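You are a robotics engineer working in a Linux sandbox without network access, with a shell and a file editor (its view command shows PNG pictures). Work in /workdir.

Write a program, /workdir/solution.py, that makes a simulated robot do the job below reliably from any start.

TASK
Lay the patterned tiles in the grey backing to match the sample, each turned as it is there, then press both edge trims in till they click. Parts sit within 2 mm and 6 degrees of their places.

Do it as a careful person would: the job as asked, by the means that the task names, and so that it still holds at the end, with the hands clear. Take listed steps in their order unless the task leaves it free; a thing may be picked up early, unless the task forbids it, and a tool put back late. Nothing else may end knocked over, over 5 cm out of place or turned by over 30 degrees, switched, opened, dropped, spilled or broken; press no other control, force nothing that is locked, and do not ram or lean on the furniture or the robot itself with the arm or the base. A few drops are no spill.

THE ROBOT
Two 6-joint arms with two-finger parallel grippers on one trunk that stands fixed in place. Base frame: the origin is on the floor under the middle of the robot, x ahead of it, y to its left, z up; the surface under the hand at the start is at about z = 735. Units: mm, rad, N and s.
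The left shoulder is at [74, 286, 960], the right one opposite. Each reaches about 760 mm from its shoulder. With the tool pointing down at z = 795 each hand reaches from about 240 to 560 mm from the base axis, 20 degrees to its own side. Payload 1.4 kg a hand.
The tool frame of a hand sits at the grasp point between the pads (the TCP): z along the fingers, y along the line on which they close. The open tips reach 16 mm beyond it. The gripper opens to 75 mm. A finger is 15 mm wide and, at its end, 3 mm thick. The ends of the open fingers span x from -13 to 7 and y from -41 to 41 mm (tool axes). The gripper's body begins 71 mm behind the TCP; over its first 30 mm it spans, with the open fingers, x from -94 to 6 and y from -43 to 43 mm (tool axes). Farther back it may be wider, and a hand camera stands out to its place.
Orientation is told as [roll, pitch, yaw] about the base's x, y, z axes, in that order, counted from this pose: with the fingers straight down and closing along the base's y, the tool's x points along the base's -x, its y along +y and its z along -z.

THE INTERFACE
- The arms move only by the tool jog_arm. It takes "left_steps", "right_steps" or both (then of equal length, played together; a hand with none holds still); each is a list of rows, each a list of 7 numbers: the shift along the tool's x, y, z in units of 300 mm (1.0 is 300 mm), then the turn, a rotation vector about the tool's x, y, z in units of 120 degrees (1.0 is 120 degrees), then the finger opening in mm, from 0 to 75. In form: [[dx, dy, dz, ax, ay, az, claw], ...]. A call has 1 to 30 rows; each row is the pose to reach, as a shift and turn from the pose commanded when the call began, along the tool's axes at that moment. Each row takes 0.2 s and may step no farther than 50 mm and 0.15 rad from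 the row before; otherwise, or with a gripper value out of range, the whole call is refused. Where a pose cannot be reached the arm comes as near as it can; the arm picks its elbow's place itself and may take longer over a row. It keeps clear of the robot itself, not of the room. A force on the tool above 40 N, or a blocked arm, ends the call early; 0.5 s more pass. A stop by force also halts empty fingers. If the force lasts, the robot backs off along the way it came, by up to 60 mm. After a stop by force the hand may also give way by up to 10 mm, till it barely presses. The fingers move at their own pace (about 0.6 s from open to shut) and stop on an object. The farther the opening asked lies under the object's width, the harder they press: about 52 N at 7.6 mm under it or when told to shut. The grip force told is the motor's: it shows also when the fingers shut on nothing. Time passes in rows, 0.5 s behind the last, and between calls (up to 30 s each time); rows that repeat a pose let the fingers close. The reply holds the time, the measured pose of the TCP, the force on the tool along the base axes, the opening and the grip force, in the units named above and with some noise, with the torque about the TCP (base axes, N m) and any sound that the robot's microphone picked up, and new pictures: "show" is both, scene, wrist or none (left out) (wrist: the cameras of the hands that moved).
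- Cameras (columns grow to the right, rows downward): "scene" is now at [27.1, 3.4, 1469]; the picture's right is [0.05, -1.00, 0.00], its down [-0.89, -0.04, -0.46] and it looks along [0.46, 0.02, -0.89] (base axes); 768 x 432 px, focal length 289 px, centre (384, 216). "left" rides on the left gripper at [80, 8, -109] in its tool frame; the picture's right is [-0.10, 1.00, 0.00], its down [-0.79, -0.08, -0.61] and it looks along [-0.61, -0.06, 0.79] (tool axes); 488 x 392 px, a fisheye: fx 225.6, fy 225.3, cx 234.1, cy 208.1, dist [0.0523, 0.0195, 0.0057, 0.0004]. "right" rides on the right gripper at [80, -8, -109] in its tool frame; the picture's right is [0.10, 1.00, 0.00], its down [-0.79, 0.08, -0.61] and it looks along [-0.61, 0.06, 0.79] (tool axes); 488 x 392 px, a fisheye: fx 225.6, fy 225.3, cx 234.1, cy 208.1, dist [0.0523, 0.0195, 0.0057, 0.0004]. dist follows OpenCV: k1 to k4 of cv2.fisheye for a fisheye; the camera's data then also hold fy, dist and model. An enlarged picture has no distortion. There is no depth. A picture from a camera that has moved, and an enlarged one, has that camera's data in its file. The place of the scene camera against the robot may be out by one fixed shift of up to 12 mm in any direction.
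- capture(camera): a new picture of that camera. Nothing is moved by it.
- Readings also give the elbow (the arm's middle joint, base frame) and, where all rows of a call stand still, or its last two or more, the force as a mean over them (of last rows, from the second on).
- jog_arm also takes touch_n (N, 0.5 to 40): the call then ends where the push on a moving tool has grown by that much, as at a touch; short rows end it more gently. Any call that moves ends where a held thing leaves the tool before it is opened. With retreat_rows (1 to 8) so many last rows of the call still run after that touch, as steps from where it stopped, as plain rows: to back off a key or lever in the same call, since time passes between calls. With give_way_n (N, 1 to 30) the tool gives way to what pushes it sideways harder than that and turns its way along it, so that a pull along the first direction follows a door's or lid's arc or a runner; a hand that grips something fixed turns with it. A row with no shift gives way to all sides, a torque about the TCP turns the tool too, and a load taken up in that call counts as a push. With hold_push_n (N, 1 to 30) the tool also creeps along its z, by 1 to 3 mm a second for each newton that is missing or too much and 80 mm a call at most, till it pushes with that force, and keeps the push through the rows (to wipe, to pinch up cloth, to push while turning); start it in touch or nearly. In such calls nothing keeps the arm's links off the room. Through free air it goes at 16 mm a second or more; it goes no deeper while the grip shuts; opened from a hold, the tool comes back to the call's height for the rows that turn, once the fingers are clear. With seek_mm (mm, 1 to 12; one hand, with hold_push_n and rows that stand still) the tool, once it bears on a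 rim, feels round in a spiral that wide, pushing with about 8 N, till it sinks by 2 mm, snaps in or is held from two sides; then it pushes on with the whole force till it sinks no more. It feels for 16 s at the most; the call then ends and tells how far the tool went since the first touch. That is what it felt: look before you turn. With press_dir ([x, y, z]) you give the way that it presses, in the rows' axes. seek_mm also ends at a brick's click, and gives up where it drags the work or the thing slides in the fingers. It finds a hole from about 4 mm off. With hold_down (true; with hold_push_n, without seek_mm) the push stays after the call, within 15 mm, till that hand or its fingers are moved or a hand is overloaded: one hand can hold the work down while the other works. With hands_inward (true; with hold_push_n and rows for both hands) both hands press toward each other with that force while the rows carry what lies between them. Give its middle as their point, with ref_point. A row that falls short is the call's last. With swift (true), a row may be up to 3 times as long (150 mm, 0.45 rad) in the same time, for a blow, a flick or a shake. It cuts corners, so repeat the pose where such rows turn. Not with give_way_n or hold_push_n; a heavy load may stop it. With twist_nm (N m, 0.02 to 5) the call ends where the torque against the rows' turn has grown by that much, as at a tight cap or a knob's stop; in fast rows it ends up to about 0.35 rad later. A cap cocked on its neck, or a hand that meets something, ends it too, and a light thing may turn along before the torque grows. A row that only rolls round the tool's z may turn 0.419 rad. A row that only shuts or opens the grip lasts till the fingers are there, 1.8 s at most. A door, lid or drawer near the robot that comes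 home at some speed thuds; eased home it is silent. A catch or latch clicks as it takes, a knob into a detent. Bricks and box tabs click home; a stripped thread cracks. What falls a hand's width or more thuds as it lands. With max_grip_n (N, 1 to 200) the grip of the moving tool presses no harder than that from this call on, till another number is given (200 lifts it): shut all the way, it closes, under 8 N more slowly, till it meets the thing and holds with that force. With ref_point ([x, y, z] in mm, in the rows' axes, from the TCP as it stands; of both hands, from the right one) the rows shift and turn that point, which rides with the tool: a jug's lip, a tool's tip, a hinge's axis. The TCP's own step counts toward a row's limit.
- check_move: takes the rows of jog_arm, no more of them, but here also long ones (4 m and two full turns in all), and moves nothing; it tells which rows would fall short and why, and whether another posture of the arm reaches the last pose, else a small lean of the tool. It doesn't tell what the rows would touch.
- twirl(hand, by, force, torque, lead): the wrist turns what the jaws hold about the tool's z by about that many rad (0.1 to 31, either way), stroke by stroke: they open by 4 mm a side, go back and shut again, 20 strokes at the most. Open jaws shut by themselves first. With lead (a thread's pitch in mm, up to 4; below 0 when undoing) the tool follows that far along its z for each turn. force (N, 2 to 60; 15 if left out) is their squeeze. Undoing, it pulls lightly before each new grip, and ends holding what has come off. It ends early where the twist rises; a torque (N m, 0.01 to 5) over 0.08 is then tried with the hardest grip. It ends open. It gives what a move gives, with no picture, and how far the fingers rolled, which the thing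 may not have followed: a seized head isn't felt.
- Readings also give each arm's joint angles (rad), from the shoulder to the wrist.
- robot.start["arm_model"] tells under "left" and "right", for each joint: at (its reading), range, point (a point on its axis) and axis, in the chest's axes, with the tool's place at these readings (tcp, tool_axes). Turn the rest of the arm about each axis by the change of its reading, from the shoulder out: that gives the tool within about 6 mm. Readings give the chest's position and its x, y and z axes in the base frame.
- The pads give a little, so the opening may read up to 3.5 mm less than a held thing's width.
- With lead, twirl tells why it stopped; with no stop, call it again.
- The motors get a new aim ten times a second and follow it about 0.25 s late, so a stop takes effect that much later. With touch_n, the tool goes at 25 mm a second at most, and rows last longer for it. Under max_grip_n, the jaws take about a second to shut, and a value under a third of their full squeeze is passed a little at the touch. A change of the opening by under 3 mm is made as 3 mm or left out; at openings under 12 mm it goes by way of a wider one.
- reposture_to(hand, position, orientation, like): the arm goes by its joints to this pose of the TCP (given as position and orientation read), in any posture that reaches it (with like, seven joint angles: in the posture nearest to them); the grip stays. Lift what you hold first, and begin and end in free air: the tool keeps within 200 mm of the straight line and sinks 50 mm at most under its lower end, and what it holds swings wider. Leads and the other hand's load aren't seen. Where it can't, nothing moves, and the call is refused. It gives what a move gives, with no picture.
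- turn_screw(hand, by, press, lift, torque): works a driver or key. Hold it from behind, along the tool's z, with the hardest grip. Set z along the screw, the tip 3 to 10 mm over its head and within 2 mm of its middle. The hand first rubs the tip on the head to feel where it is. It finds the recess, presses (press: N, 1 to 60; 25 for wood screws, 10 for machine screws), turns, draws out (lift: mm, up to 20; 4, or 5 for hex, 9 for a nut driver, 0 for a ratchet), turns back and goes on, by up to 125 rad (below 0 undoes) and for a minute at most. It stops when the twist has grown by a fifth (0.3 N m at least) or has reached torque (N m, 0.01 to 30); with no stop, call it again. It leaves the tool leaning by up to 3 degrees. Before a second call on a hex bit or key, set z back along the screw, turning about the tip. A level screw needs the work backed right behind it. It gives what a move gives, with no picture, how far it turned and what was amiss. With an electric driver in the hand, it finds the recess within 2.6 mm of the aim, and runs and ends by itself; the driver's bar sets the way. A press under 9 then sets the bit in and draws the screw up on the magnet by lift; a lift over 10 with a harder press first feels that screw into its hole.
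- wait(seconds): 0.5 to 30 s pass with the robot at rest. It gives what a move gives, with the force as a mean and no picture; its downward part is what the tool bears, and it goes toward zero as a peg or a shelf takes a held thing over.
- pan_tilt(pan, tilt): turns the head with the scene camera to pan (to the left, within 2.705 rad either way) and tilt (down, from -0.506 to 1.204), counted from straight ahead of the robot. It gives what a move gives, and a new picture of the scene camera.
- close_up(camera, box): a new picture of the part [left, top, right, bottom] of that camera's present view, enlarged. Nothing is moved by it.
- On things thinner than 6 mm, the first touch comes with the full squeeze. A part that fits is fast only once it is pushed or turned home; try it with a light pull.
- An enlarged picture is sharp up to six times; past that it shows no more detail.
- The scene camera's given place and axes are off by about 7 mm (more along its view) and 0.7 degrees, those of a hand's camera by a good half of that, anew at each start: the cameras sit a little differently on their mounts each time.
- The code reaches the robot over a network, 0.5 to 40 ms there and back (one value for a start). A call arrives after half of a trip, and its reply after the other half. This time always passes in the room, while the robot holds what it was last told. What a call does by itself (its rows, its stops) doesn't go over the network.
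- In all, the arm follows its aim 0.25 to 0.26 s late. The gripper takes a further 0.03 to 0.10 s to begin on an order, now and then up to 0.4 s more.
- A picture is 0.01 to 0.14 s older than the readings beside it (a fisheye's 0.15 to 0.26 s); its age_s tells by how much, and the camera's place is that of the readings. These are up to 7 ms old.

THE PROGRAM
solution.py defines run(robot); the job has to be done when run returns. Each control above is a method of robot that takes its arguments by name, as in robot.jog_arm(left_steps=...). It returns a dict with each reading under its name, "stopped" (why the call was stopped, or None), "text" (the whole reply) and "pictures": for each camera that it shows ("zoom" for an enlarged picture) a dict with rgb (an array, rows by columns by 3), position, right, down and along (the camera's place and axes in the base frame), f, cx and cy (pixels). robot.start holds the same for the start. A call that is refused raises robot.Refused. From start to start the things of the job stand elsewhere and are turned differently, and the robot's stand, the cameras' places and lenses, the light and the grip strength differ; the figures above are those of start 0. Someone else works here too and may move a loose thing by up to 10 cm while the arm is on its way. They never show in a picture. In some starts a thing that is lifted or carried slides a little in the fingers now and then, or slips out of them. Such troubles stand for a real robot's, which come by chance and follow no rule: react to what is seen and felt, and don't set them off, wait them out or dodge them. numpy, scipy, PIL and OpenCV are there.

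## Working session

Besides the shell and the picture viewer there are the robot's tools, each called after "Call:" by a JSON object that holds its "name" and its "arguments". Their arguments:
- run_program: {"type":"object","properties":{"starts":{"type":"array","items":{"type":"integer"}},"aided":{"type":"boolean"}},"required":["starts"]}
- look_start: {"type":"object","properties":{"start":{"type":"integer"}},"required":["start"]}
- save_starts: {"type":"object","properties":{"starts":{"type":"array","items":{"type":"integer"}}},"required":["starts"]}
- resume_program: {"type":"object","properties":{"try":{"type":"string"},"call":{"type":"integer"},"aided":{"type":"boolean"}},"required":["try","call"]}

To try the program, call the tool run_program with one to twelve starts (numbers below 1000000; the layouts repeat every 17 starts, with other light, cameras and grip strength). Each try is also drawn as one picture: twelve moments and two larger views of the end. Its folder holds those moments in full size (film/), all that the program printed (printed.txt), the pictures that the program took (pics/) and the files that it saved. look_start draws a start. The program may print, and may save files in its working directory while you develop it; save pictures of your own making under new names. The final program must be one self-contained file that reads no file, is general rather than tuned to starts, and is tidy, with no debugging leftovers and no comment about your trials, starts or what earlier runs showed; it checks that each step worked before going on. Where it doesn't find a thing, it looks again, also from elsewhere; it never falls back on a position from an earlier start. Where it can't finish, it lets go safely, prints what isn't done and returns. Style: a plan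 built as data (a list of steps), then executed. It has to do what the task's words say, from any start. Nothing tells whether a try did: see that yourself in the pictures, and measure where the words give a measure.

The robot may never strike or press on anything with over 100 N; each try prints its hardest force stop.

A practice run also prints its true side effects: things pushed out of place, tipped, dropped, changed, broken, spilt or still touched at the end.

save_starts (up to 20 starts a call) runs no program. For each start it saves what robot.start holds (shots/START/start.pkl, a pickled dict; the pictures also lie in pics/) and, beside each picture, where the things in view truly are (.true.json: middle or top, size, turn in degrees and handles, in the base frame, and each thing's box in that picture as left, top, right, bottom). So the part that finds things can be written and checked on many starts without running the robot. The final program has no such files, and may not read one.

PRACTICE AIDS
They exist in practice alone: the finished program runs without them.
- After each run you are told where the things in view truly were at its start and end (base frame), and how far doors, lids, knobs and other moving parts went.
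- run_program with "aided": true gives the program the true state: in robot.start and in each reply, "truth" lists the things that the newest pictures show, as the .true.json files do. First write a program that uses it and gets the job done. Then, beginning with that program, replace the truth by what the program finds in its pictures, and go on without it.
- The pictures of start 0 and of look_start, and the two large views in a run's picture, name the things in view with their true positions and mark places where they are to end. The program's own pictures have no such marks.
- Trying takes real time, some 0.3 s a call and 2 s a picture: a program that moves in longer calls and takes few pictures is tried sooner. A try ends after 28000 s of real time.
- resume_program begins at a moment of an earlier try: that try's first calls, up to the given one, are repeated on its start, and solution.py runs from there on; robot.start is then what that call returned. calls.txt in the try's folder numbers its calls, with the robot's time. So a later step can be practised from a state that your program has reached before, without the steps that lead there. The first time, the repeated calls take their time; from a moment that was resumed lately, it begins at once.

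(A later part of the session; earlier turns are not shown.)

```bash
cd /workdir; cat src/f_find.py src/g_scene.py
```

```text
# ---------------------------------------------------------------- finding things

TILE_ROUGH = {kind: tile_edges(kind, 7) for kind in KINDS}
TILE_FINE = {kind: tile_edges(kind, 2.5) for kind in KINDS}
TILE_PLAIN = {kind: edges._replace(mix=np.full_like(edges.mix, ANY_MIX)) for kind, edges in TILE_FINE.items()}
TILE_PATTERN = {kind: chosen(edges, np.abs(edges.points).max(axis=1) < TILE_HALF - 2) for kind, edges in TILE_FINE.items()}
TRIM_ROUGH, TRIM_FINE = trim_edges(10), trim_edges(3)
TRIM_END = chosen(TRIM_FINE, TRIM_FINE.points[:, 1] > TRIM_HALF[1] - 1)
LOOSE_TILE = belief(12, 0.1)
STANDING_TRIM = belief((8, 8, 0.5), (0.002, 0.002, 0.05))
HELD_TRIM = belief((0.5, 5, 0.3), 0.002)
FACE = lattice((21, 3), (21, 3), (0, 1))
TINTS = np.array([MIXES[kind] for kind in KINDS])


def coloured(kind, quarter):
    """Which points of a tile's face are coloured (1), white (-1) or on the border (0)."""
    patch = (pattern(kind) @ turn(Z * quarter * QUARTER)[:2, :2].T).astype(np.float32)
    depth = np.array([cv2.pointPolygonTest(patch, tuple(point[:2]), True) for point in FACE])
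    return np.sign(depth) * (np.abs(depth) > 2)


FACES = {(kind, quarter): coloured(kind, quarter) for kind in KINDS for quarter in range(4)}


def read_face(picture, frame, free=None):
    """The kind and the quarter turn of the pattern at this pose, and how well they fit, from 0 to 1."""
    seen = picture.in_view(frame, FACE, free)
    rgb = picture.read(picture.rgb, picture.project(carry(frame, FACE)))[:, 0]
    tint = rgb / (rgb.mean(axis=1, keepdims=True) + 1)
    best = (None, 0, 0.0)
    for (kind, quarter), face in FACES.items():
        colour, white = tint[seen & (face > 0)], tint[seen & (face < 0)]
        if min(len(colour), len(white)) > 12:
            contrast = colour.mean(axis=0) - white.mean(axis=0)
            score = contrast @ contrast / (contrast @ contrast + 2 * (colour.var(axis=0) + white.var(axis=0)).sum() + 1e-3)
            if KINDS[np.argmax(TINTS @ contrast)] == kind and score > best[2]:
                best = (kind, quarter, score)
    return best


def fit_backing(picture, frame, contents, free=None):
    """The fit of the backing with the parts that lie in it, whose patterns help."""
    fit = Fit(frame, 0.0, 0, None)
    bodies = [carry(part.frame, body) for part in contents for body in part.bodies]
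    patterns = [placed(part.frame, TILE_PATTERN[part.kind]) for part in contents if part.kind in KINDS]
    for reaches in ((9, 6, 4), (3, 2, 1.2)):
        edges = backing_edges(inv(fit.frame)[:3, 3], 4)
        edges = chosen(edges, picture.in_view(fit.frame, edges.points, picture.masked(fit.frame, bodies, 2)))
        fit = picture.fit(frame, joined([edges] + patterns), reaches, belief(20, 0.07), free, fit.frame)
    return fit


def search_backing(picture, eye, x_range, y_range, yaws, contents):
    """The backing in the camera's frame, wherever it lies near the xy plane of the frame that `eye` is in."""
    best, edges = None, rough_backing_edges()
    for lean in ((0, 0, 0), (4, 0, 0), (-4, 0, 0), (0, 4, 0), (0, -4, 0)):
        plane = inv(pose(eye[:3, 3], turn(np.array(lean) * DEG) @ eye[:3, :3]))
        view = TopView(picture, plane, x_range, y_range, 2.5)
        for _, place in view.search(edges, yaws, 0.05, 30, least_seen=0.5, most=3):
            fit = fit_backing(picture, plane @ place, contents)
            if best is None or fit.count * fit.support > best.count * best.support:
                best = fit
        if best and best.support > 0.85:
            break
    return best if best and best.support > 0.7 and best.count > 250 else None


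def search_sample(picture, easel):
    """The top of the sample's tiles in the camera's frame, wherever it is near the xy plane of `easel`."""
    rough, fine = sample_edges(12), sample_edges(5)
    for depth in (0, -20, 20, -40, 40, -65, 65, -90, 90):
        plane = easel @ pose(Z * depth)
        view = TopView(picture, plane, (-170, 170), (-280, 280), 2.0)
        for _, place in view.search(rough, np.arange(-12, 13, 3) * DEG, 0.05, 30, least_seen=0.9, most=3):
            fit = picture.fit(plane @ place, fine, (6, 4, 3, 3, 2, 2), belief(30, 0.2))
            if fit.count > 0.9 * len(fine.mix):
                return fit.frame
    return None


def refit_tile(picture, kind, frame, spread):
    """The best fit of a tile within `spread` of a pose; several depths are tried, as its side can pass for its top."""
    shifts, ray = lattice((spread, 1), (spread, 1), (0, 1)), frame[:3, 3] / norm(frame[:3, 3])
    best, most = frame, 0
    for depth in (0, 7, -7, 15, -15):
        start = picture.best_shift(pose(ray * depth) @ frame, TILE_ROUGH[kind], shifts)
        fit = picture.fit(start, TILE_FINE[kind], (4, 2.5, 1.5), LOOSE_TILE)
        if fit.count * (1 - abs(depth) / 150) > most:
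            best, most = fit.frame, fit.count * (1 - abs(depth) / 150)
            if fit.support > 0.92:
                break
    return picture.fit(best, TILE_PLAIN[kind], (1.5, 0.8, 0.8), LOOSE_TILE)


def fit_held_tile(picture, kind, frame, closing):
    """The fit of a tile between the pads, where it can only slide and pivot; `closing` is its axis across them."""
    across = np.eye(3)[closing]
    edges = joined([TILE_PLAIN[kind], upright_edges(across, inv(frame)[:3, 3])])

    def fit(pivot, shifts, prior):
        start = picture.best_shift(frame @ pose(rotation=turn(across * pivot)), TILE_ROUGH[kind], shifts)
        start = picture.fit(frame, TILE_FINE[kind], (2.5, 1.5), prior, start=start).frame
        return picture.fit(frame, edges, (1.2, 0.8, 0.8), prior, start=start)

    best = fit(0, lattice((0, 1), (0, 1), (4, 0.5)), belief(0.3 - 0.15 * across + 5 * Z, 0.004 + 0.05 * across))
    if best.support < 0.9:
        slides, prior = lattice(*((8 * (1 - share), 1) for share in across)), belief(5 - 4.7 * across, 0.02 + 0.3 * across)
        slid = max((fit(pivot * DEG, slides, prior) for pivot in (0, -7, 7, -15, 15)), key=lambda other: other.count)
        best = slid if slid.support > best.support + 0.07 else best
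    return best


def shows(picture, kind, frame, clearness):
    """Whether the tile at this pose has this pattern, turned this way."""
    seen_kind, quarter, score = read_face(picture, frame)
    return (seen_kind, quarter) == (kind, 0) and score > clearness


def search_tiles(picture, plane, x_range, y_range, free=None):
    """The tiles that lie near the xy plane of `plane`, as (kind, pose in the camera's frame)."""
    view, found = TopView(picture, plane, x_range, y_range, 2.0, free), []
    for kind in KINDS:
        for _, place in view.search(TILE_ROUGH[kind], np.arange(0, 360, 6) * DEG, 0.25, 20, least_seen=0.6, most=20):
            fit = picture.fit(plane @ place, TILE_FINE[kind], (5, 3, 2, 1), LOOSE_TILE, free)
            if fit.support > 0.75 and fit.count > 0.45 * len(TILE_FINE[kind].mix) and shows(picture, kind, fit.frame, 0.55):
                found.append((fit.support, kind, fit.frame))
    kept = []
    for _, kind, frame in sorted(found, key=lambda item: -item[0]):
        if all(norm(np.cross(frame[:3, 3], other[:3, 3])) > 25 * norm(frame[:3, 3]) for _, other in kept):
            kept.append((kind, frame))
    return kept


def fit_trim(picture, frame, spread, prior, free=None):
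    """A trim's fit, looked for within `spread` across and along it."""
    shifts = lattice((spread[0], 1), (spread[1], 1), (0, 1))
    return picture.fit(picture.best_shift(frame, TRIM_FINE, shifts, free), TRIM_FINE, (3, 2, 1.2), prior, free)


def shows_trim(picture, fit):
    """Whether a fit is that of a trim whose end at +y is in view."""
    return fit.support > 0.4 and picture.fit(fit.frame, TRIM_END, (2,), HELD_TRIM).count > 8


def stands_out(picture, frame, free=None):
    """Whether a trim at this pose looks more like metal than the board on both sides, along most of its length."""
    middle = lattice((0, 1), (130, 5), (0, 1))

    def metal(offset):
        shade = picture.read(picture.rgb, picture.project(carry(frame, middle + offset)))[:, 0]
        return (shade @ MIXES["blue"]) / (shade.mean(axis=1) + 1)

    beside = [np.min([metal((side * x, 0, -TRIM_HEIGHT)) for x in (10, 16, 24)], axis=0) for side in (-1, 1)]
    seen = picture.in_view(frame, middle, free)
    return np.sum(seen & (metal(0) > np.maximum(*beside) + 0.05)) > 0.7 * seen.sum()


def same_line(a, b):
    """Whether two poses are those of one trim."""
    offsets = carry(inv(a) @ b, [Y * -60, Y * 60])
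    return np.abs(offsets[:, 0]).max() < 18 and abs(offsets[:, 1].mean()) < 250


def search_trims(picture, plane, x_range, y_range, free=None):
    """The trims that stand with their tops near the xy plane of `plane`, as poses in the camera's frame."""
    view, found = TopView(picture, plane, x_range, y_range, 2.0, free), []
    for _, place in view.search(TRIM_ROUGH, np.arange(0, 180, 1.5) * DEG, 0.75, 20, least_seen=0.6, most=30):
        if not any(same_line(other, plane @ place) for other in found):
            fit = fit_trim(picture, plane @ place, (2, 24), STANDING_TRIM, free)
            if fit.support > 0.55 and stands_out(picture, fit.frame, free):
                found.append(fit.frame)
    return found


# ---------------------------------------------------------------- what is known of the scene

SLOTS = (-SLOT_X, SLOT_X)
TRIM_RESTING = 15.5
BACKING_BODY = box((-BACKING_HALF[0], BACKING_HALF[0]), (-BACKING_HALF[1], BACKING_HALF[1]), (BOARD_Z, RIB_TOP))
SAMPLE_PIECES = [box((-95, 125), (y, y + 80), (-30, 8)) for y in range(-160, 160, 80)]


@dataclass(eq=False)
class Part:
    """A tile of some colour or a trim, with the pose of its top."""
    kind: str
    frame: np.ndarray

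    @property
    def half(self):
        return TRIM_HALF if self.kind == "trim" else (TILE_HALF, TILE_HALF)

    @property
    def bodies(self):
        return TRIM_PIECES if self.kind == "trim" else [TILE_BODY]


class Scene:
    """The parts and their places.  Poses are in the frame that the backing had when it was first seen."""

    def __init__(self):
        self.kit, self.sample, self.wanted = np.eye(4), None, []
        self.loose, self.laid, self.doubtful, self.slotted = [], set(), set(), set()
        self.spots = [flat(-130, y, BOARD_Z + TILE_THICK) for y in range(-140, 141, 70)]

    def seat(self, cell):
        """Where a cell's tile belongs, in the backing's frame."""
        return spun(flat(*CELLS[cell], TILE_THICK), self.wanted[cell][1])

    @staticmethod
    def groove(kit, slot, sense=1):
        """The middle of a slot's mouth, with x pointing away from the robot (1) or toward it (-1)."""
        return spun(kit @ flat(SLOTS[slot], 0, 0), 1 - sense)

    def fitted(self):
        """The parts that lie in the backing, in its frame."""
        return ([Part(self.wanted[cell][0], self.seat(cell)) for cell in self.laid]
                + [Part("trim", flat(SLOTS[slot], 0, TRIM_RESTING)) for slot in self.slotted])

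    def missing(self):
        """How many parts of each kind are still needed but not found."""
        needed = [kind for cell, (kind, _) in enumerate(self.wanted) if cell not in self.laid]
        needed += ["trim"] * (len(SLOTS) - len(self.slotted))
        return Counter(needed) - Counter(part.kind for part in self.loose)

    def on_backing(self, frame, margin=0):
        return np.all(np.abs(carry(inv(self.kit), frame[:3, 3])[:2]) < np.add(BACKING_HALF, margin))

    def near_seat(self, cell, frame):
        """Whether a tile at this pose in the backing's frame is within a push of a cell's seat."""
        offset = inv(self.seat(cell)) @ frame
        return norm(offset[:2, 3]) < 12 and abs(heading(offset)) < 15 * DEG

    def note(self, part):
        """Take in a sighted part, in place of what was known to be there."""
        def same(other, frame):
            if "trim" in (other.kind, part.kind):
                return other.kind == part.kind and same_line(frame, part.frame)
            return norm((frame - part.frame)[:2, 3]) < 25

        for other in self.fitted():
            turned = wrap(heading(self.kit @ other.frame) - heading(part.frame), np.pi if part.kind == "trim" else 2 * np.pi)
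            if same(other, self.kit @ other.frame) and other.kind == part.kind and abs(turned) < 12 * DEG:
                return
        self.loose = [other for other in self.loose if not same(other, other.frame)]
        for cell, (kind, _) in enumerate(self.wanted):
            if kind == part.kind and cell not in self.laid and self.near_seat(cell, inv(self.kit) @ part.frame):
                return self.fill(cell)
        self.loose.append(part)

    def fill(self, cell):
        """Count a cell as filled, by a tile that has yet to be looked at closely."""
        self.laid.add(cell)
        self.doubtful.add(cell)

    def sunk(self, points, but=None):
        """How deep the deepest of the points lies under the top of a known thing."""
        tops = [(part.frame, part.half) for part in self.loose if part is not but]
        tops += [(self.kit @ part.frame, part.half) for part in self.fitted()] + [(self.kit, BACKING_HALF)]
        depth = -np.inf
        for frame, half in tops:
            local = carry(inv(frame), points)
            over = np.all(np.abs(local[:, :2]) < np.add(half, 1), axis=1)
            depth = max(depth, -local[over, 2].min(initial=np.inf))
        return depth

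    def free_spots(self):
        """Places on the board where a tile can be set down for a new grip."""
        room = lattice((42, 7), (42, 7), (0, 1)) - Z * TILE_THICK
        return [spot for spot in self.spots if self.sunk(carry(spot, room)) < 0]

    def near_sample(self, points):
        if self.sample is None:
            return False
        local = carry(inv(self.sample), points)
        return np.any((np.abs(local[:, 0] - 15) < 115) & (np.abs(local[:, 1]) < 170) & (local[:, 2] < 14))


# ---------------------------------------------------------------- choosing grips

SIDES = {"left": 1, "right": -1}
LEANS = np.array([0, -10, -20, -30, -40, 10, 20]) * DEG
ROLLS = np.array(sorted(range(-24, 31, 2), key=abs)) * DEG
TILE_DEPTH, TRIM_DEPTH = 4.0, 8.5
TILE_OPENING, TRIM_OPENING = 63.0, 27.0
TRIM_TIP, TRIM_ROLL = 4 * DEG, 12 * DEG
FINGER_ENDS = box((-3.9, 7), (0, 2.7), (TIP,))
SHUT_TIPS = np.concatenate([box((-3.9 - 0.9 * up, 7), (-2.7 - up / 5, 2.7 + up / 5), (TIP - up,)) for up in range(5)])
HAND_POINTS = np.r_[box((-94, 6), (-43, 43), (-71, -130)), box((70, 105), (-25, 25), (-95, -135))]

# The arm that takes a part, and the tool's pose in the part's frame.
Grip = namedtuple("Grip", "side frame")
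# A tile goes to its cell, or to a spot on the board where no one grip serves for the whole way.
TileMove = namedtuple("TileMove", "tile grip cell spot")
# The grip on a trim counts from `place`: its pose with y running toward the camera.
TrimMove = namedtuple("TrimMove", "trim place grip")
NO_WAY = -9999


def hand(x, y, z, yaw=0.0, pitch=0.0):
    """The tool's pose with the fingers' lowest point at this place; a pitch below 0 lowers the camera."""
    lowest = pose((5.4 * np.sign(pitch) - 1.5, 0, -TIP))
    return pose((x, y, z), turn(Z * yaw) @ DOWN @ turn(Y * pitch)) @ lowest


def finger_ends(tool, opening):
    return carry(tool, np.concatenate([(FINGER_ENDS + Y * opening / 2) * (1, side, 1) for side in (1, -1)]))


def square_grips(depth):
    return [Grip(side, hand(0, 0, -depth, quarter * QUARTER, pitch))
            for side in SIDES for quarter in range(4) for pitch in LEANS]


def pusher(yaw, lean):
    """The tool's pose for a push along x with the shut fingertips, which then reach to x = 0 and down to z = 0."""
    rotation = turn(Z * yaw) @ DOWN @ turn(lean)
    tips = SHUT_TIPS @ rotation.T
    tips = tips[tips[:, 2] < tips[:, 2].min() + 3]
    return pose(-np.array([tips[:, 0].max(), tips[:, 1].mean(), tips[:, 2].min()]), rotation)


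TILE_GRIPS, TOUCH_GRIPS = square_grips(TILE_DEPTH), square_grips(0)
PUSH_GRIPS = [Grip(side, pusher(yaw, lean)) for side in SIDES for yaw in (-QUARTER, QUARTER)
              for lean in np.r_[np.outer(LEANS, Y), np.outer(LEANS[1:5], X), np.outer(LEANS[1:5], -X)]]


def squared(in_hand):
    """A part's pose in the tool's frame once the pads have centred it and turned it square to them."""
    axis = in_hand[:3, np.argmax(np.abs(in_hand[1, :3]))]
    sine = np.cross(axis * np.sign(axis[1]), Y)
    return pose(in_hand[:3, 3] * (1, 0, 1), turn(sine / np.sinc(np.arcsin(norm(sine)) / np.pi)) @ in_hand[:3, :3])


def away(frame):
    """1 if the frame's x points away from the robot, else -1."""
    return 1 if frame[0, 0] > 0 else -1


def entering(slot, x, y, z, share=1.0):
    """A trim's pose with one lower corner of its tongue at this place in the slot, tipped toward that corner.

    x counts from the middle of the slot, away from the robot; y runs toward the end that the camera sees.
    """
    lean = turn(-X * TRIM_TIP * share) @ turn(-Y * TRIM_ROLL * share * away(slot))
    return slot @ pose((x * away(slot), y, z), lean) @ pose((TONGUE_HALF * away(slot), -TRIM_HALF[1], TRIM_HEIGHT))


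class Planner:
    """Chooses the arm and the grip for each move, by what the arms reach with the least lean."""

    def __init__(self, arms, scene):
        self.arms, self.scene, self.tried = arms, scene, Counter()

    def effort(self, side, tool, lift=30):
        """What it costs an arm to get to this pose from `lift` above it."""
        arm = self.arms[side]
        room = arm.room(tool)
        room = min(room, arm.room(raised(tool, lift))) if room > 0.05 else room
        if room < 0.05 or arm.meets_stand(tool) or self.scene.near_sample(carry(tool, HAND_POINTS)):
            return np.inf
        return 1.3 * (np.pi - tilt(tool)) ** 2 + 2 * max(0.0, 0.15 - room)

    def crowding(self, part, tool, opening):
        depth = self.scene.sunk(finger_ends(tool, opening), but=part)
        return max(0.0, depth + 1) / 2

    def cheapest(self, topic, costs):
        """The index of the least cost; what was tried before in this step costs more."""
        costs = [cost + 0.5 * self.tried[topic, index] for index, cost in enumerate(costs)]
        if not np.isfinite(min(costs, default=np.inf)):
            raise Trouble(f"no arm can reach to {topic}")
        index = int(np.argmin(costs))
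        self.tried[topic, index] += 1
        return index

    def touch(self, topic, frame, grips, prefer):
        """The best of these grips for getting the fingertips to a frame."""
        costs = [self.effort(side, frame @ grip, 20) + 0.1 * (side != prefer) for side, grip in grips]
        return grips[self.cheapest(topic, costs)]

    def tile_move(self, cell):
        """The next move toward filling this cell; a tile that has strayed onto the backing is cleared first."""
        scene, grips = self.scene, TILE_GRIPS
        tiles = [part for part in scene.loose if part.kind != "trim"]
        cells = [other for other in range(len(CELLS)) if other not in scene.laid]
        if scene.wanted[cell][0] not in [tile.kind for tile in tiles]:
            raise Trouble(f"no {scene.wanted[cell][0]} tile is to be found")
        places = [tile.frame for tile in tiles] + [scene.kit @ scene.seat(other) for other in cells]
        first_cell, first_spot = len(tiles), len(places)
        places += [spun(spot, quarter) for spot in scene.free_spots() for quarter in range(4)]
        efforts = np.array([[self.effort(side, place @ grip) for side, grip in grips] for place in places])
        for row, tile in zip(efforts, tiles):
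            row += [self.crowding(tile, tile.frame @ grip, TILE_OPENING) for _, grip in grips]
        moves = (efforts[:, None] + efforts).min(axis=2) + 1
        moves[:, :first_cell] = moves[first_cell:first_spot] = np.inf
        ways, before = dijkstra(moves, indices=range(first_cell), return_predecessors=True)
        unlike = np.array([[tile.kind != scene.wanted[other][0] for other in cells] for tile in tiles])
        costs = np.minimum(ways[:, first_cell:first_spot], 50) + 200 * unlike - 100 * np.equal(cells, cell)
        pairs = [pair for pair in zip(*linear_sum_assignment(costs)) if not unlike[pair]]
        source, column = max(pairs, key=lambda pair: (scene.on_backing(places[pair[0]]), cells[pair[1]] == cell))
        stop = first_cell + column
        while before[source, stop] not in (source, NO_WAY):
            stop = before[source, stop]
        grip = grips[self.cheapest("carry a tile", efforts[source] + efforts[stop])]
        return TileMove(tiles[source], grip, cells[column], places[stop] if stop >= first_spot else None)

    def trim_move(self, slot):
        """The trim for a slot and the grip on it: off its middle, so that the camera sees its near end."""
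        scene, moves, costs = self.scene, [], []
        trims = [part for part in scene.loose if part.kind == "trim"]
        for trim, side, flip, offset, pitch in itertools.product(trims, SIDES, (0, 2), (45, 65), LEANS[:4]):
            place, square = spun(trim.frame, flip), hand(0, offset, 0, -QUARTER, pitch)
            groove = scene.groove(scene.kit, slot, away(place))
            cost = self.effort(side, raised(groove, TRIM_RESTING - TRIM_DEPTH) @ square, 20)
            cost += self.effort(side, entering(groove, 0, TRIM_HALF[1], -TRIM_DEPTH) @ square, 40)
            for roll in ROLLS if np.isfinite(cost) else ():
                grip = pose(-Z * (TRIM_DEPTH + 5 * abs(roll)), turn(-Y * roll * away(place))) @ square
                effort = self.effort(side, place @ grip, 12)
                if np.isfinite(effort):
                    moves.append(TrimMove(trim, place, Grip(side, grip)))
                    costs.append(cost + effort + 6 * abs(roll) + offset / 100 + self.crowding(trim, place @ grip, TRIM_OPENING))
                    break
        return moves[self.cheapest("carry a trim", costs)]
```

```bash
cd /workdir; sed -n 1,290p src/h_job.py
```

```text
# ---------------------------------------------------------------- looking about

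CLEAR = 32.0
PARKED = (230.0, 420.0, 985.0)
KIT_HEIGHT = 765.0
EASEL = pose((280, 0, 73), turn(-Y * 50 * DEG))

# Where the left hand goes to look: x, y, z of its fingertips, yaw and pitch in degrees.  The right one mirrors it.
FIRST_VIEWS = [(335, 80, 975), (420, 140, 975, 0, -20), (400, -20, 975, 0, -20), (300, 260, 975, -40)]
SAMPLE_VIEWS = [(10, 20, 190, 0, -50), (70, 20, 170, 0, -60), (40, 80, 170, -15, -50), (-40, 40, 220, 0, -45)]
SURVEY_VIEWS = [(-40, 60, 135), (-60, 50, 115, 40), (-40, 150, 95, -80), (0, 215, 135), (120, 90, 135, -75, -15)]
SEARCH_VIEWS = [(x, y, 135, yaw) for yaw in (-75, 0) for x in (-130, 10, 150) for y in (60, 290)]
CHECK_VIEWS = [(20, 20, 90), (0, 70, 80, -60), (-20, 40, 110, 30)]


def view(side, x, y, z, yaw=0, pitch=0):
    return hand(x, y * SIDES[side], z, yaw * SIDES[side] * DEG, pitch * DEG)


@dataclass
class Load:
    """What an arm carries: the part as it lay, its pose in the tool's frame, and the move that it is on."""
    arm: Arm
    part: Part
    in_hand: np.ndarray
    move: tuple

    @property
    def held(self):
        return -3.5 < self.arm.gap - 2 * self.part.half[0] < 3


class Lookout:
    """Takes the arms about, one at a time, and keeps the scene up to date with their cameras."""

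    def __init__(self, robot):
        self.arms = {side: Arm(robot, side) for side in SIDES}
        self.scene = Scene()
        self.planner = Planner(self.arms, self.scene)
        self.out, self.load, self.lost = list(SIDES), None, None

    def travel(self, arm, goal, height=CLEAR, opening=None):
        """Rise, cross over all that is on the board, and come down at the goal."""
        rise, over = (raised(frame, max(0.0, height + TIP - frame[2, 3])) for frame in (arm.tool, goal))
        if rise[2, 3] > arm.tool[2, 3] + 3:
            arm.move(arm.within_reach(rise), pace=12)
        arm.move(*([arm.within_reach(over)] if over[2, 3] > goal[2, 3] + 3 else []), goal, opening=opening)

    def park(self, side):
        arm = self.arms[side]
        self.travel(arm, arm.base @ view(side, *PARKED), 60, OPEN)
        self.out.remove(side)

    def use(self, side):
        """This arm, with the other one out of its way."""
        for other in set(self.out) - {side}:
            self.park(other)
        self.out = [side]
        return self.arms[side]

    def visit(self, side, frame):
        """Take a hand to a viewpoint, or as near to it as it reaches; None where it cannot go."""
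        frame = self.arms[side].within_reach(frame)
        if self.arms[side].room(frame) < 0 or self.scene.near_sample(carry(frame, HAND_POINTS)):
            return None
        arm = self.use(side)
        self.travel(arm, frame, 60, OPEN)
        return arm

    def unhidden(self, arm, picture):
        """The picture's mask without the load and the loose parts on the backing."""
        parts = [part for part in self.scene.loose if self.scene.on_backing(part.frame, 30)]
        parts += [Part(self.load.part.kind, arm.tool @ self.load.in_hand)] if self.load else []
        free = picture.free
        for part in parts:
            free = picture.masked(inv(arm.eye) @ part.frame, part.bodies, 3, free)
        return free

    def glimpse_backing(self, arm, picture, guess):
        """The backing's fit, if it is about at the guess."""
        fit = fit_backing(picture, inv(arm.eye) @ guess, self.scene.fitted(), self.unhidden(arm, picture))
        return fit if fit.support > 0.72 and fit.count > 100 else None

    def see_backing(self, arm, guess):
        fit = self.glimpse_backing(arm, arm.look(), guess)
        if fit is None:
            raise Trouble("the backing is not where it was")
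        return arm.eye @ fit.frame

    def track_backing(self, arm, picture):
        """Where this arm finds the backing, wherever it has got to; the sighting also teaches the arm."""
        scene = self.scene
        fit = self.glimpse_backing(arm, picture, scene.kit)
        if fit is None:
            picture.free = self.unhidden(arm, picture)
            fit = search_backing(picture, inv(scene.kit) @ arm.eye, (-210, 210), (-290, 290),
                                 np.arange(-30, 31, 3) * DEG, scene.fitted())
        if fit is None:
            return None
        seen = arm.eye @ fit.frame
        shift = untwist(inv(scene.kit) @ seen)
        if len(arm.sightings) > 3 and (norm(shift[:2]) > 15 or abs(shift[5]) > 3 * DEG):
            scene.kit = flat(*seen[:2, 3], 0, heading(seen))
        else:
            arm.learn(fit, scene.kit)
        return arm.eye @ fit.frame

    def find_backing(self, arm):
        kit = self.track_backing(arm, arm.look())
        if kit is None:
            raise Trouble("the backing is not to be seen from here")
        return kit

    def scan(self, arm):
        """Note the loose parts that this hand's camera shows."""
        scene, picture = self.scene, arm.look()
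        kit = self.track_backing(arm, picture)
        eye = arm.eye if kit is None else scene.kit @ inv(kit) @ arm.eye
        missing, plane = scene.missing(), inv(eye)
        ranges = [np.clip(eye[axis, 3] + np.array([-330, 330]), -half, half) for axis, half in enumerate((290, 490))]
        free = picture.masked(plane @ scene.sample, SAMPLE_PIECES)
        if set(missing) - {"trim"}:
            for kind, frame in search_tiles(picture, plane, *ranges, free):
                if tilt(eye @ frame) < 20 * DEG and -32 < (eye @ frame)[2, 3] < 30 and norm(frame[:3, 3]) < 420:
                    scene.note(Part(kind, eye @ frame))
        if "trim" in missing:
            free = picture.masked(plane @ scene.kit, [BACKING_BODY], 0, free)
            for frame in search_trims(picture, plane @ pose(Z * (BOARD_Z + TRIM_HEIGHT)), *ranges, free):
                scene.note(Part("trim", eye @ frame))

    def search(self):
        """Look for the parts that are missing: first where one was lost, then all over the board."""
        views = [(side, view(side, *place)) for side in SIDES for place in SEARCH_VIEWS]
        if self.lost is not None:
            side, (x, y) = self.lost
            views[:0] = [(side, view(side, x, y * SIDES[side], 120, yaw)) for yaw in (0, -75, 40)]
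        for side, frame in views:
            if not self.scene.missing():
                break
            if arm := self.visit(side, frame):
                self.scan(arm)
        self.lost = None

    def miss(self, arm, part, why):
        """Strike a part that is not where it was thought to be."""
        self.scene.loose = [other for other in self.scene.loose if other is not part]
        self.lost = arm.side, part.frame[:2, 3]
        raise Trouble(why)

    def see_tile(self, arm, kind, guess, spread):
        """A tile's pose from an enlarged picture; None if it is not within `spread` of the guess."""
        picture = arm.look_at(guess[:3, 3], 42 + spread)
        fit = refit_tile(picture, kind, inv(arm.eye) @ guess, spread)
        known = fit.support > 0.9 or fit.support > 0.7 and shows(picture, kind, fit.frame, 0.25)
        return arm.eye @ fit.frame if known else None

    def see_trim(self, arm, trim, guess, spread):
        """Note where a standing trim is, and return its pose as this arm finds it; None unless its near end shows."""
        picture = arm.look()
        kit = self.track_backing(arm, picture)
        board = np.eye(4) if kit is None else kit @ inv(self.scene.kit)
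        fit = fit_trim(picture, inv(arm.eye) @ board @ guess, spread, STANDING_TRIM)
        if not shows_trim(picture, fit):
            return None
        frame = inv(board) @ arm.eye @ fit.frame
        trim.frame = flat(*frame[:2, 3], BOARD_Z + TRIM_HEIGHT, heading(frame))
        return board @ trim.frame

    def locate(self, side):
        """Find the fingers and the backing with one hand's camera."""
        arm = self.arms[side]
        for height, place in itertools.product((0, -40, 40), FIRST_VIEWS):
            if self.visit(side, arm.base @ view(side, *place)) and arm.find_fingers():
                eye = raised(inv(arm.base) @ arm.eye, -KIT_HEIGHT - height)
                if fit := search_backing(arm.look(), eye, (150, 750), (-400, 500), np.arange(-90, 90, 3) * DEG, []):
                    return arm.learn(fit, self.scene.kit)
        raise Trouble(f"the {side} camera does not find the backing")

    def read_sample(self, side):
        """Read each tile's colour and turn off the sample."""
        for place in SAMPLE_VIEWS:
            if arm := self.visit(side, self.scene.kit @ view(side, *place)):
                picture = arm.look()
                frame = search_sample(picture, inv(arm.eye) @ self.scene.kit @ EASEL)
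                faces = [] if frame is None else [read_face(picture, frame @ flat(x, y, 0)) for x, y in CELLS]
                if faces and min(score for _, _, score in faces) > 0.75:
                    self.scene.sample, self.scene.wanted = arm.eye @ frame, [face[:2] for face in faces]
                    return
        raise Trouble("the sample cannot be read")

    def survey(self, side):
        """Look at the backing and the parts from several sides, which also shows how the arm is out of true."""
        for place in SURVEY_VIEWS:
            if arm := self.visit(side, self.scene.kit @ view(side, *place)):
                self.scan(arm)
        if len(self.arms[side].sightings) < 4:
            raise Trouble(f"the {side} camera has seen too little of the backing")

    def find_parts(self):
        self.search()
        if missing := self.scene.missing():
            raise Trouble("not found: " + ", ".join(missing.elements()))


# ---------------------------------------------------------------- the work

TILE_CORNERS = lattice((TILE_HALF, 2 * TILE_HALF), (TILE_HALF, 2 * TILE_HALF), (0, 1))
FIRM_PUSH, HARDEST_PUSH = 27.0, 34.0

# A trim's way into its slot.  Given the tongue's near corner, `aim` tells where that corner goes next and how
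# much of the lean is left; given that corner, the tongue under the grip and the far corner, `done` tells when to go on.
Stage = namedtuple("Stage", "aim done rounds")
ENTRY = [
    Stage(lambda near: (-3.4 if near[2] < 1.5 else -2.0, 132.5, max(near[2] - 3.5, -4.5), 1.0),
          lambda near, held, far: near[0] < -1.6 and near[2] < -3, 6),
    Stage(lambda near: (-3.2, 136.8, -4.5, 0.5), lambda near, held, far: near[1] > 134.2, 4),
    Stage(lambda near: (-3.2, 135.8, -8.5, 0.0), lambda near, held, far: held[2] < -3.5 and far[2] < -2.5, 4),
]


def corner_misses(frame, goal):
    """How far the corners of a tile's top are from where they would be at the goal, along the goal's axes."""
    return carry(inv(goal) @ frame, TILE_CORNERS) - TILE_CORNERS


def push_line(seat, lying):
    """Where the fingertips start and end their push on the highest side of a tile that rides on a rib."""
    lines = []
    for frame in (spun(seat, quarter) for quarter in range(4)):
        corners = sorted(carry(inv(frame) @ lying, TILE_CORNERS), key=lambda corner: corner[0])[:2]
        (x_a, _, z_a), (x_b, _, z_b) = sorted(corners, key=lambda corner: corner[1])
        y = np.clip(6 * (x_a - x_b), -14, 14)
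        lines.append((z_a + z_b - (x_a + x_b) / 2, frame @ pose((min(x_a, x_b) - 4.5, y, 1)), frame @ pose((0.4 - TILE_HALF, y, 1))))
    return max(lines, key=lambda line: line[0])[1:]


class Job(Lookout):
    """The steps that handle the parts."""

    def close_on(self, arm, part, frame, move, opening, squeeze):
        """Shut the fingers on a part that this arm has seen at `frame`, and lift it."""
        arm.grip(opening, squeeze)
        load = Load(arm, part, squared(inv(arm.tool) @ frame), move)
        if not load.held:
            self.miss(arm, part, f"the fingers did not get hold of the {part.kind} part")
        self.scene.loose.remove(part)
        self.load = load
        arm.move(arm.within_reach(raised(arm.tool, 35)), pace=7)

    def let_go(self, opening):
        arm, self.load = self.load.arm, None
        arm.grip(opening)

    def take_tile(self, move):
        tile, (side, grip) = move.tile, move.grip
        arm, frame = self.use(side), tile.frame
        if tilt(frame) < 6 * DEG:
            frame = flat(*frame[:3, 3], heading(frame))
        self.travel(arm, raised(frame @ grip, 28), opening=TILE_OPENING)
        for height, spread in ((28, 16), (10, 6), (0, 4), (0, 3), (0, 3), (0, 3)):
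            if height < 28:
                arm.move(raised(frame @ grip, height), pace=7)
                arm.settle(raised(frame @ grip, height), 0.6 + height / 8)
            frame = self.see_tile(arm, tile.kind, frame, spread)
            if frame is None:
                self.miss(arm, tile, f"the {tile.kind} tile is not where it was")
            error = untwist(inv(frame @ grip) @ arm.tool)
            if norm(error[:2]) < 2 and abs(error[2]) < 0.8 and norm(error[3:]) < 1.5 * DEG:
                return self.close_on(arm, tile, frame, move, 40, 25)
        raise Trouble(f"the fingers do not get round the {tile.kind} tile")

    def see_held_tile(self):
        """Measure how the tile lies between the fingers."""
        load, arm = self.load, self.load.arm
        guess = squared(load.in_hand)
        picture = arm.look_at(carry(arm.tool, guess[:3, 3]), 48)
        fit = fit_held_tile(picture, load.part.kind, inv(arm.mount) @ guess, np.argmax(np.abs(guess[1, :3])))
        if fit.support < 0.6:
            raise Trouble("the tile is not to be seen between the fingers")
        load.in_hand = arm.mount @ fit.frame

    def put_tile(self, cell):
        """Hold the tile just over its cell, with the fingertips above its neighbours, and let it drop in."""
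        load, arm, seat = self.load, self.load.arm, self.scene.seat(cell)
        self.travel(arm, raised(self.scene.kit @ seat, 22) @ inv(load.in_hand))
        self.see_held_tile()
        kit = self.find_backing(arm)
        if norm((kit @ seat - arm.tool @ load.in_hand)[:2, 3]) > 12:
```

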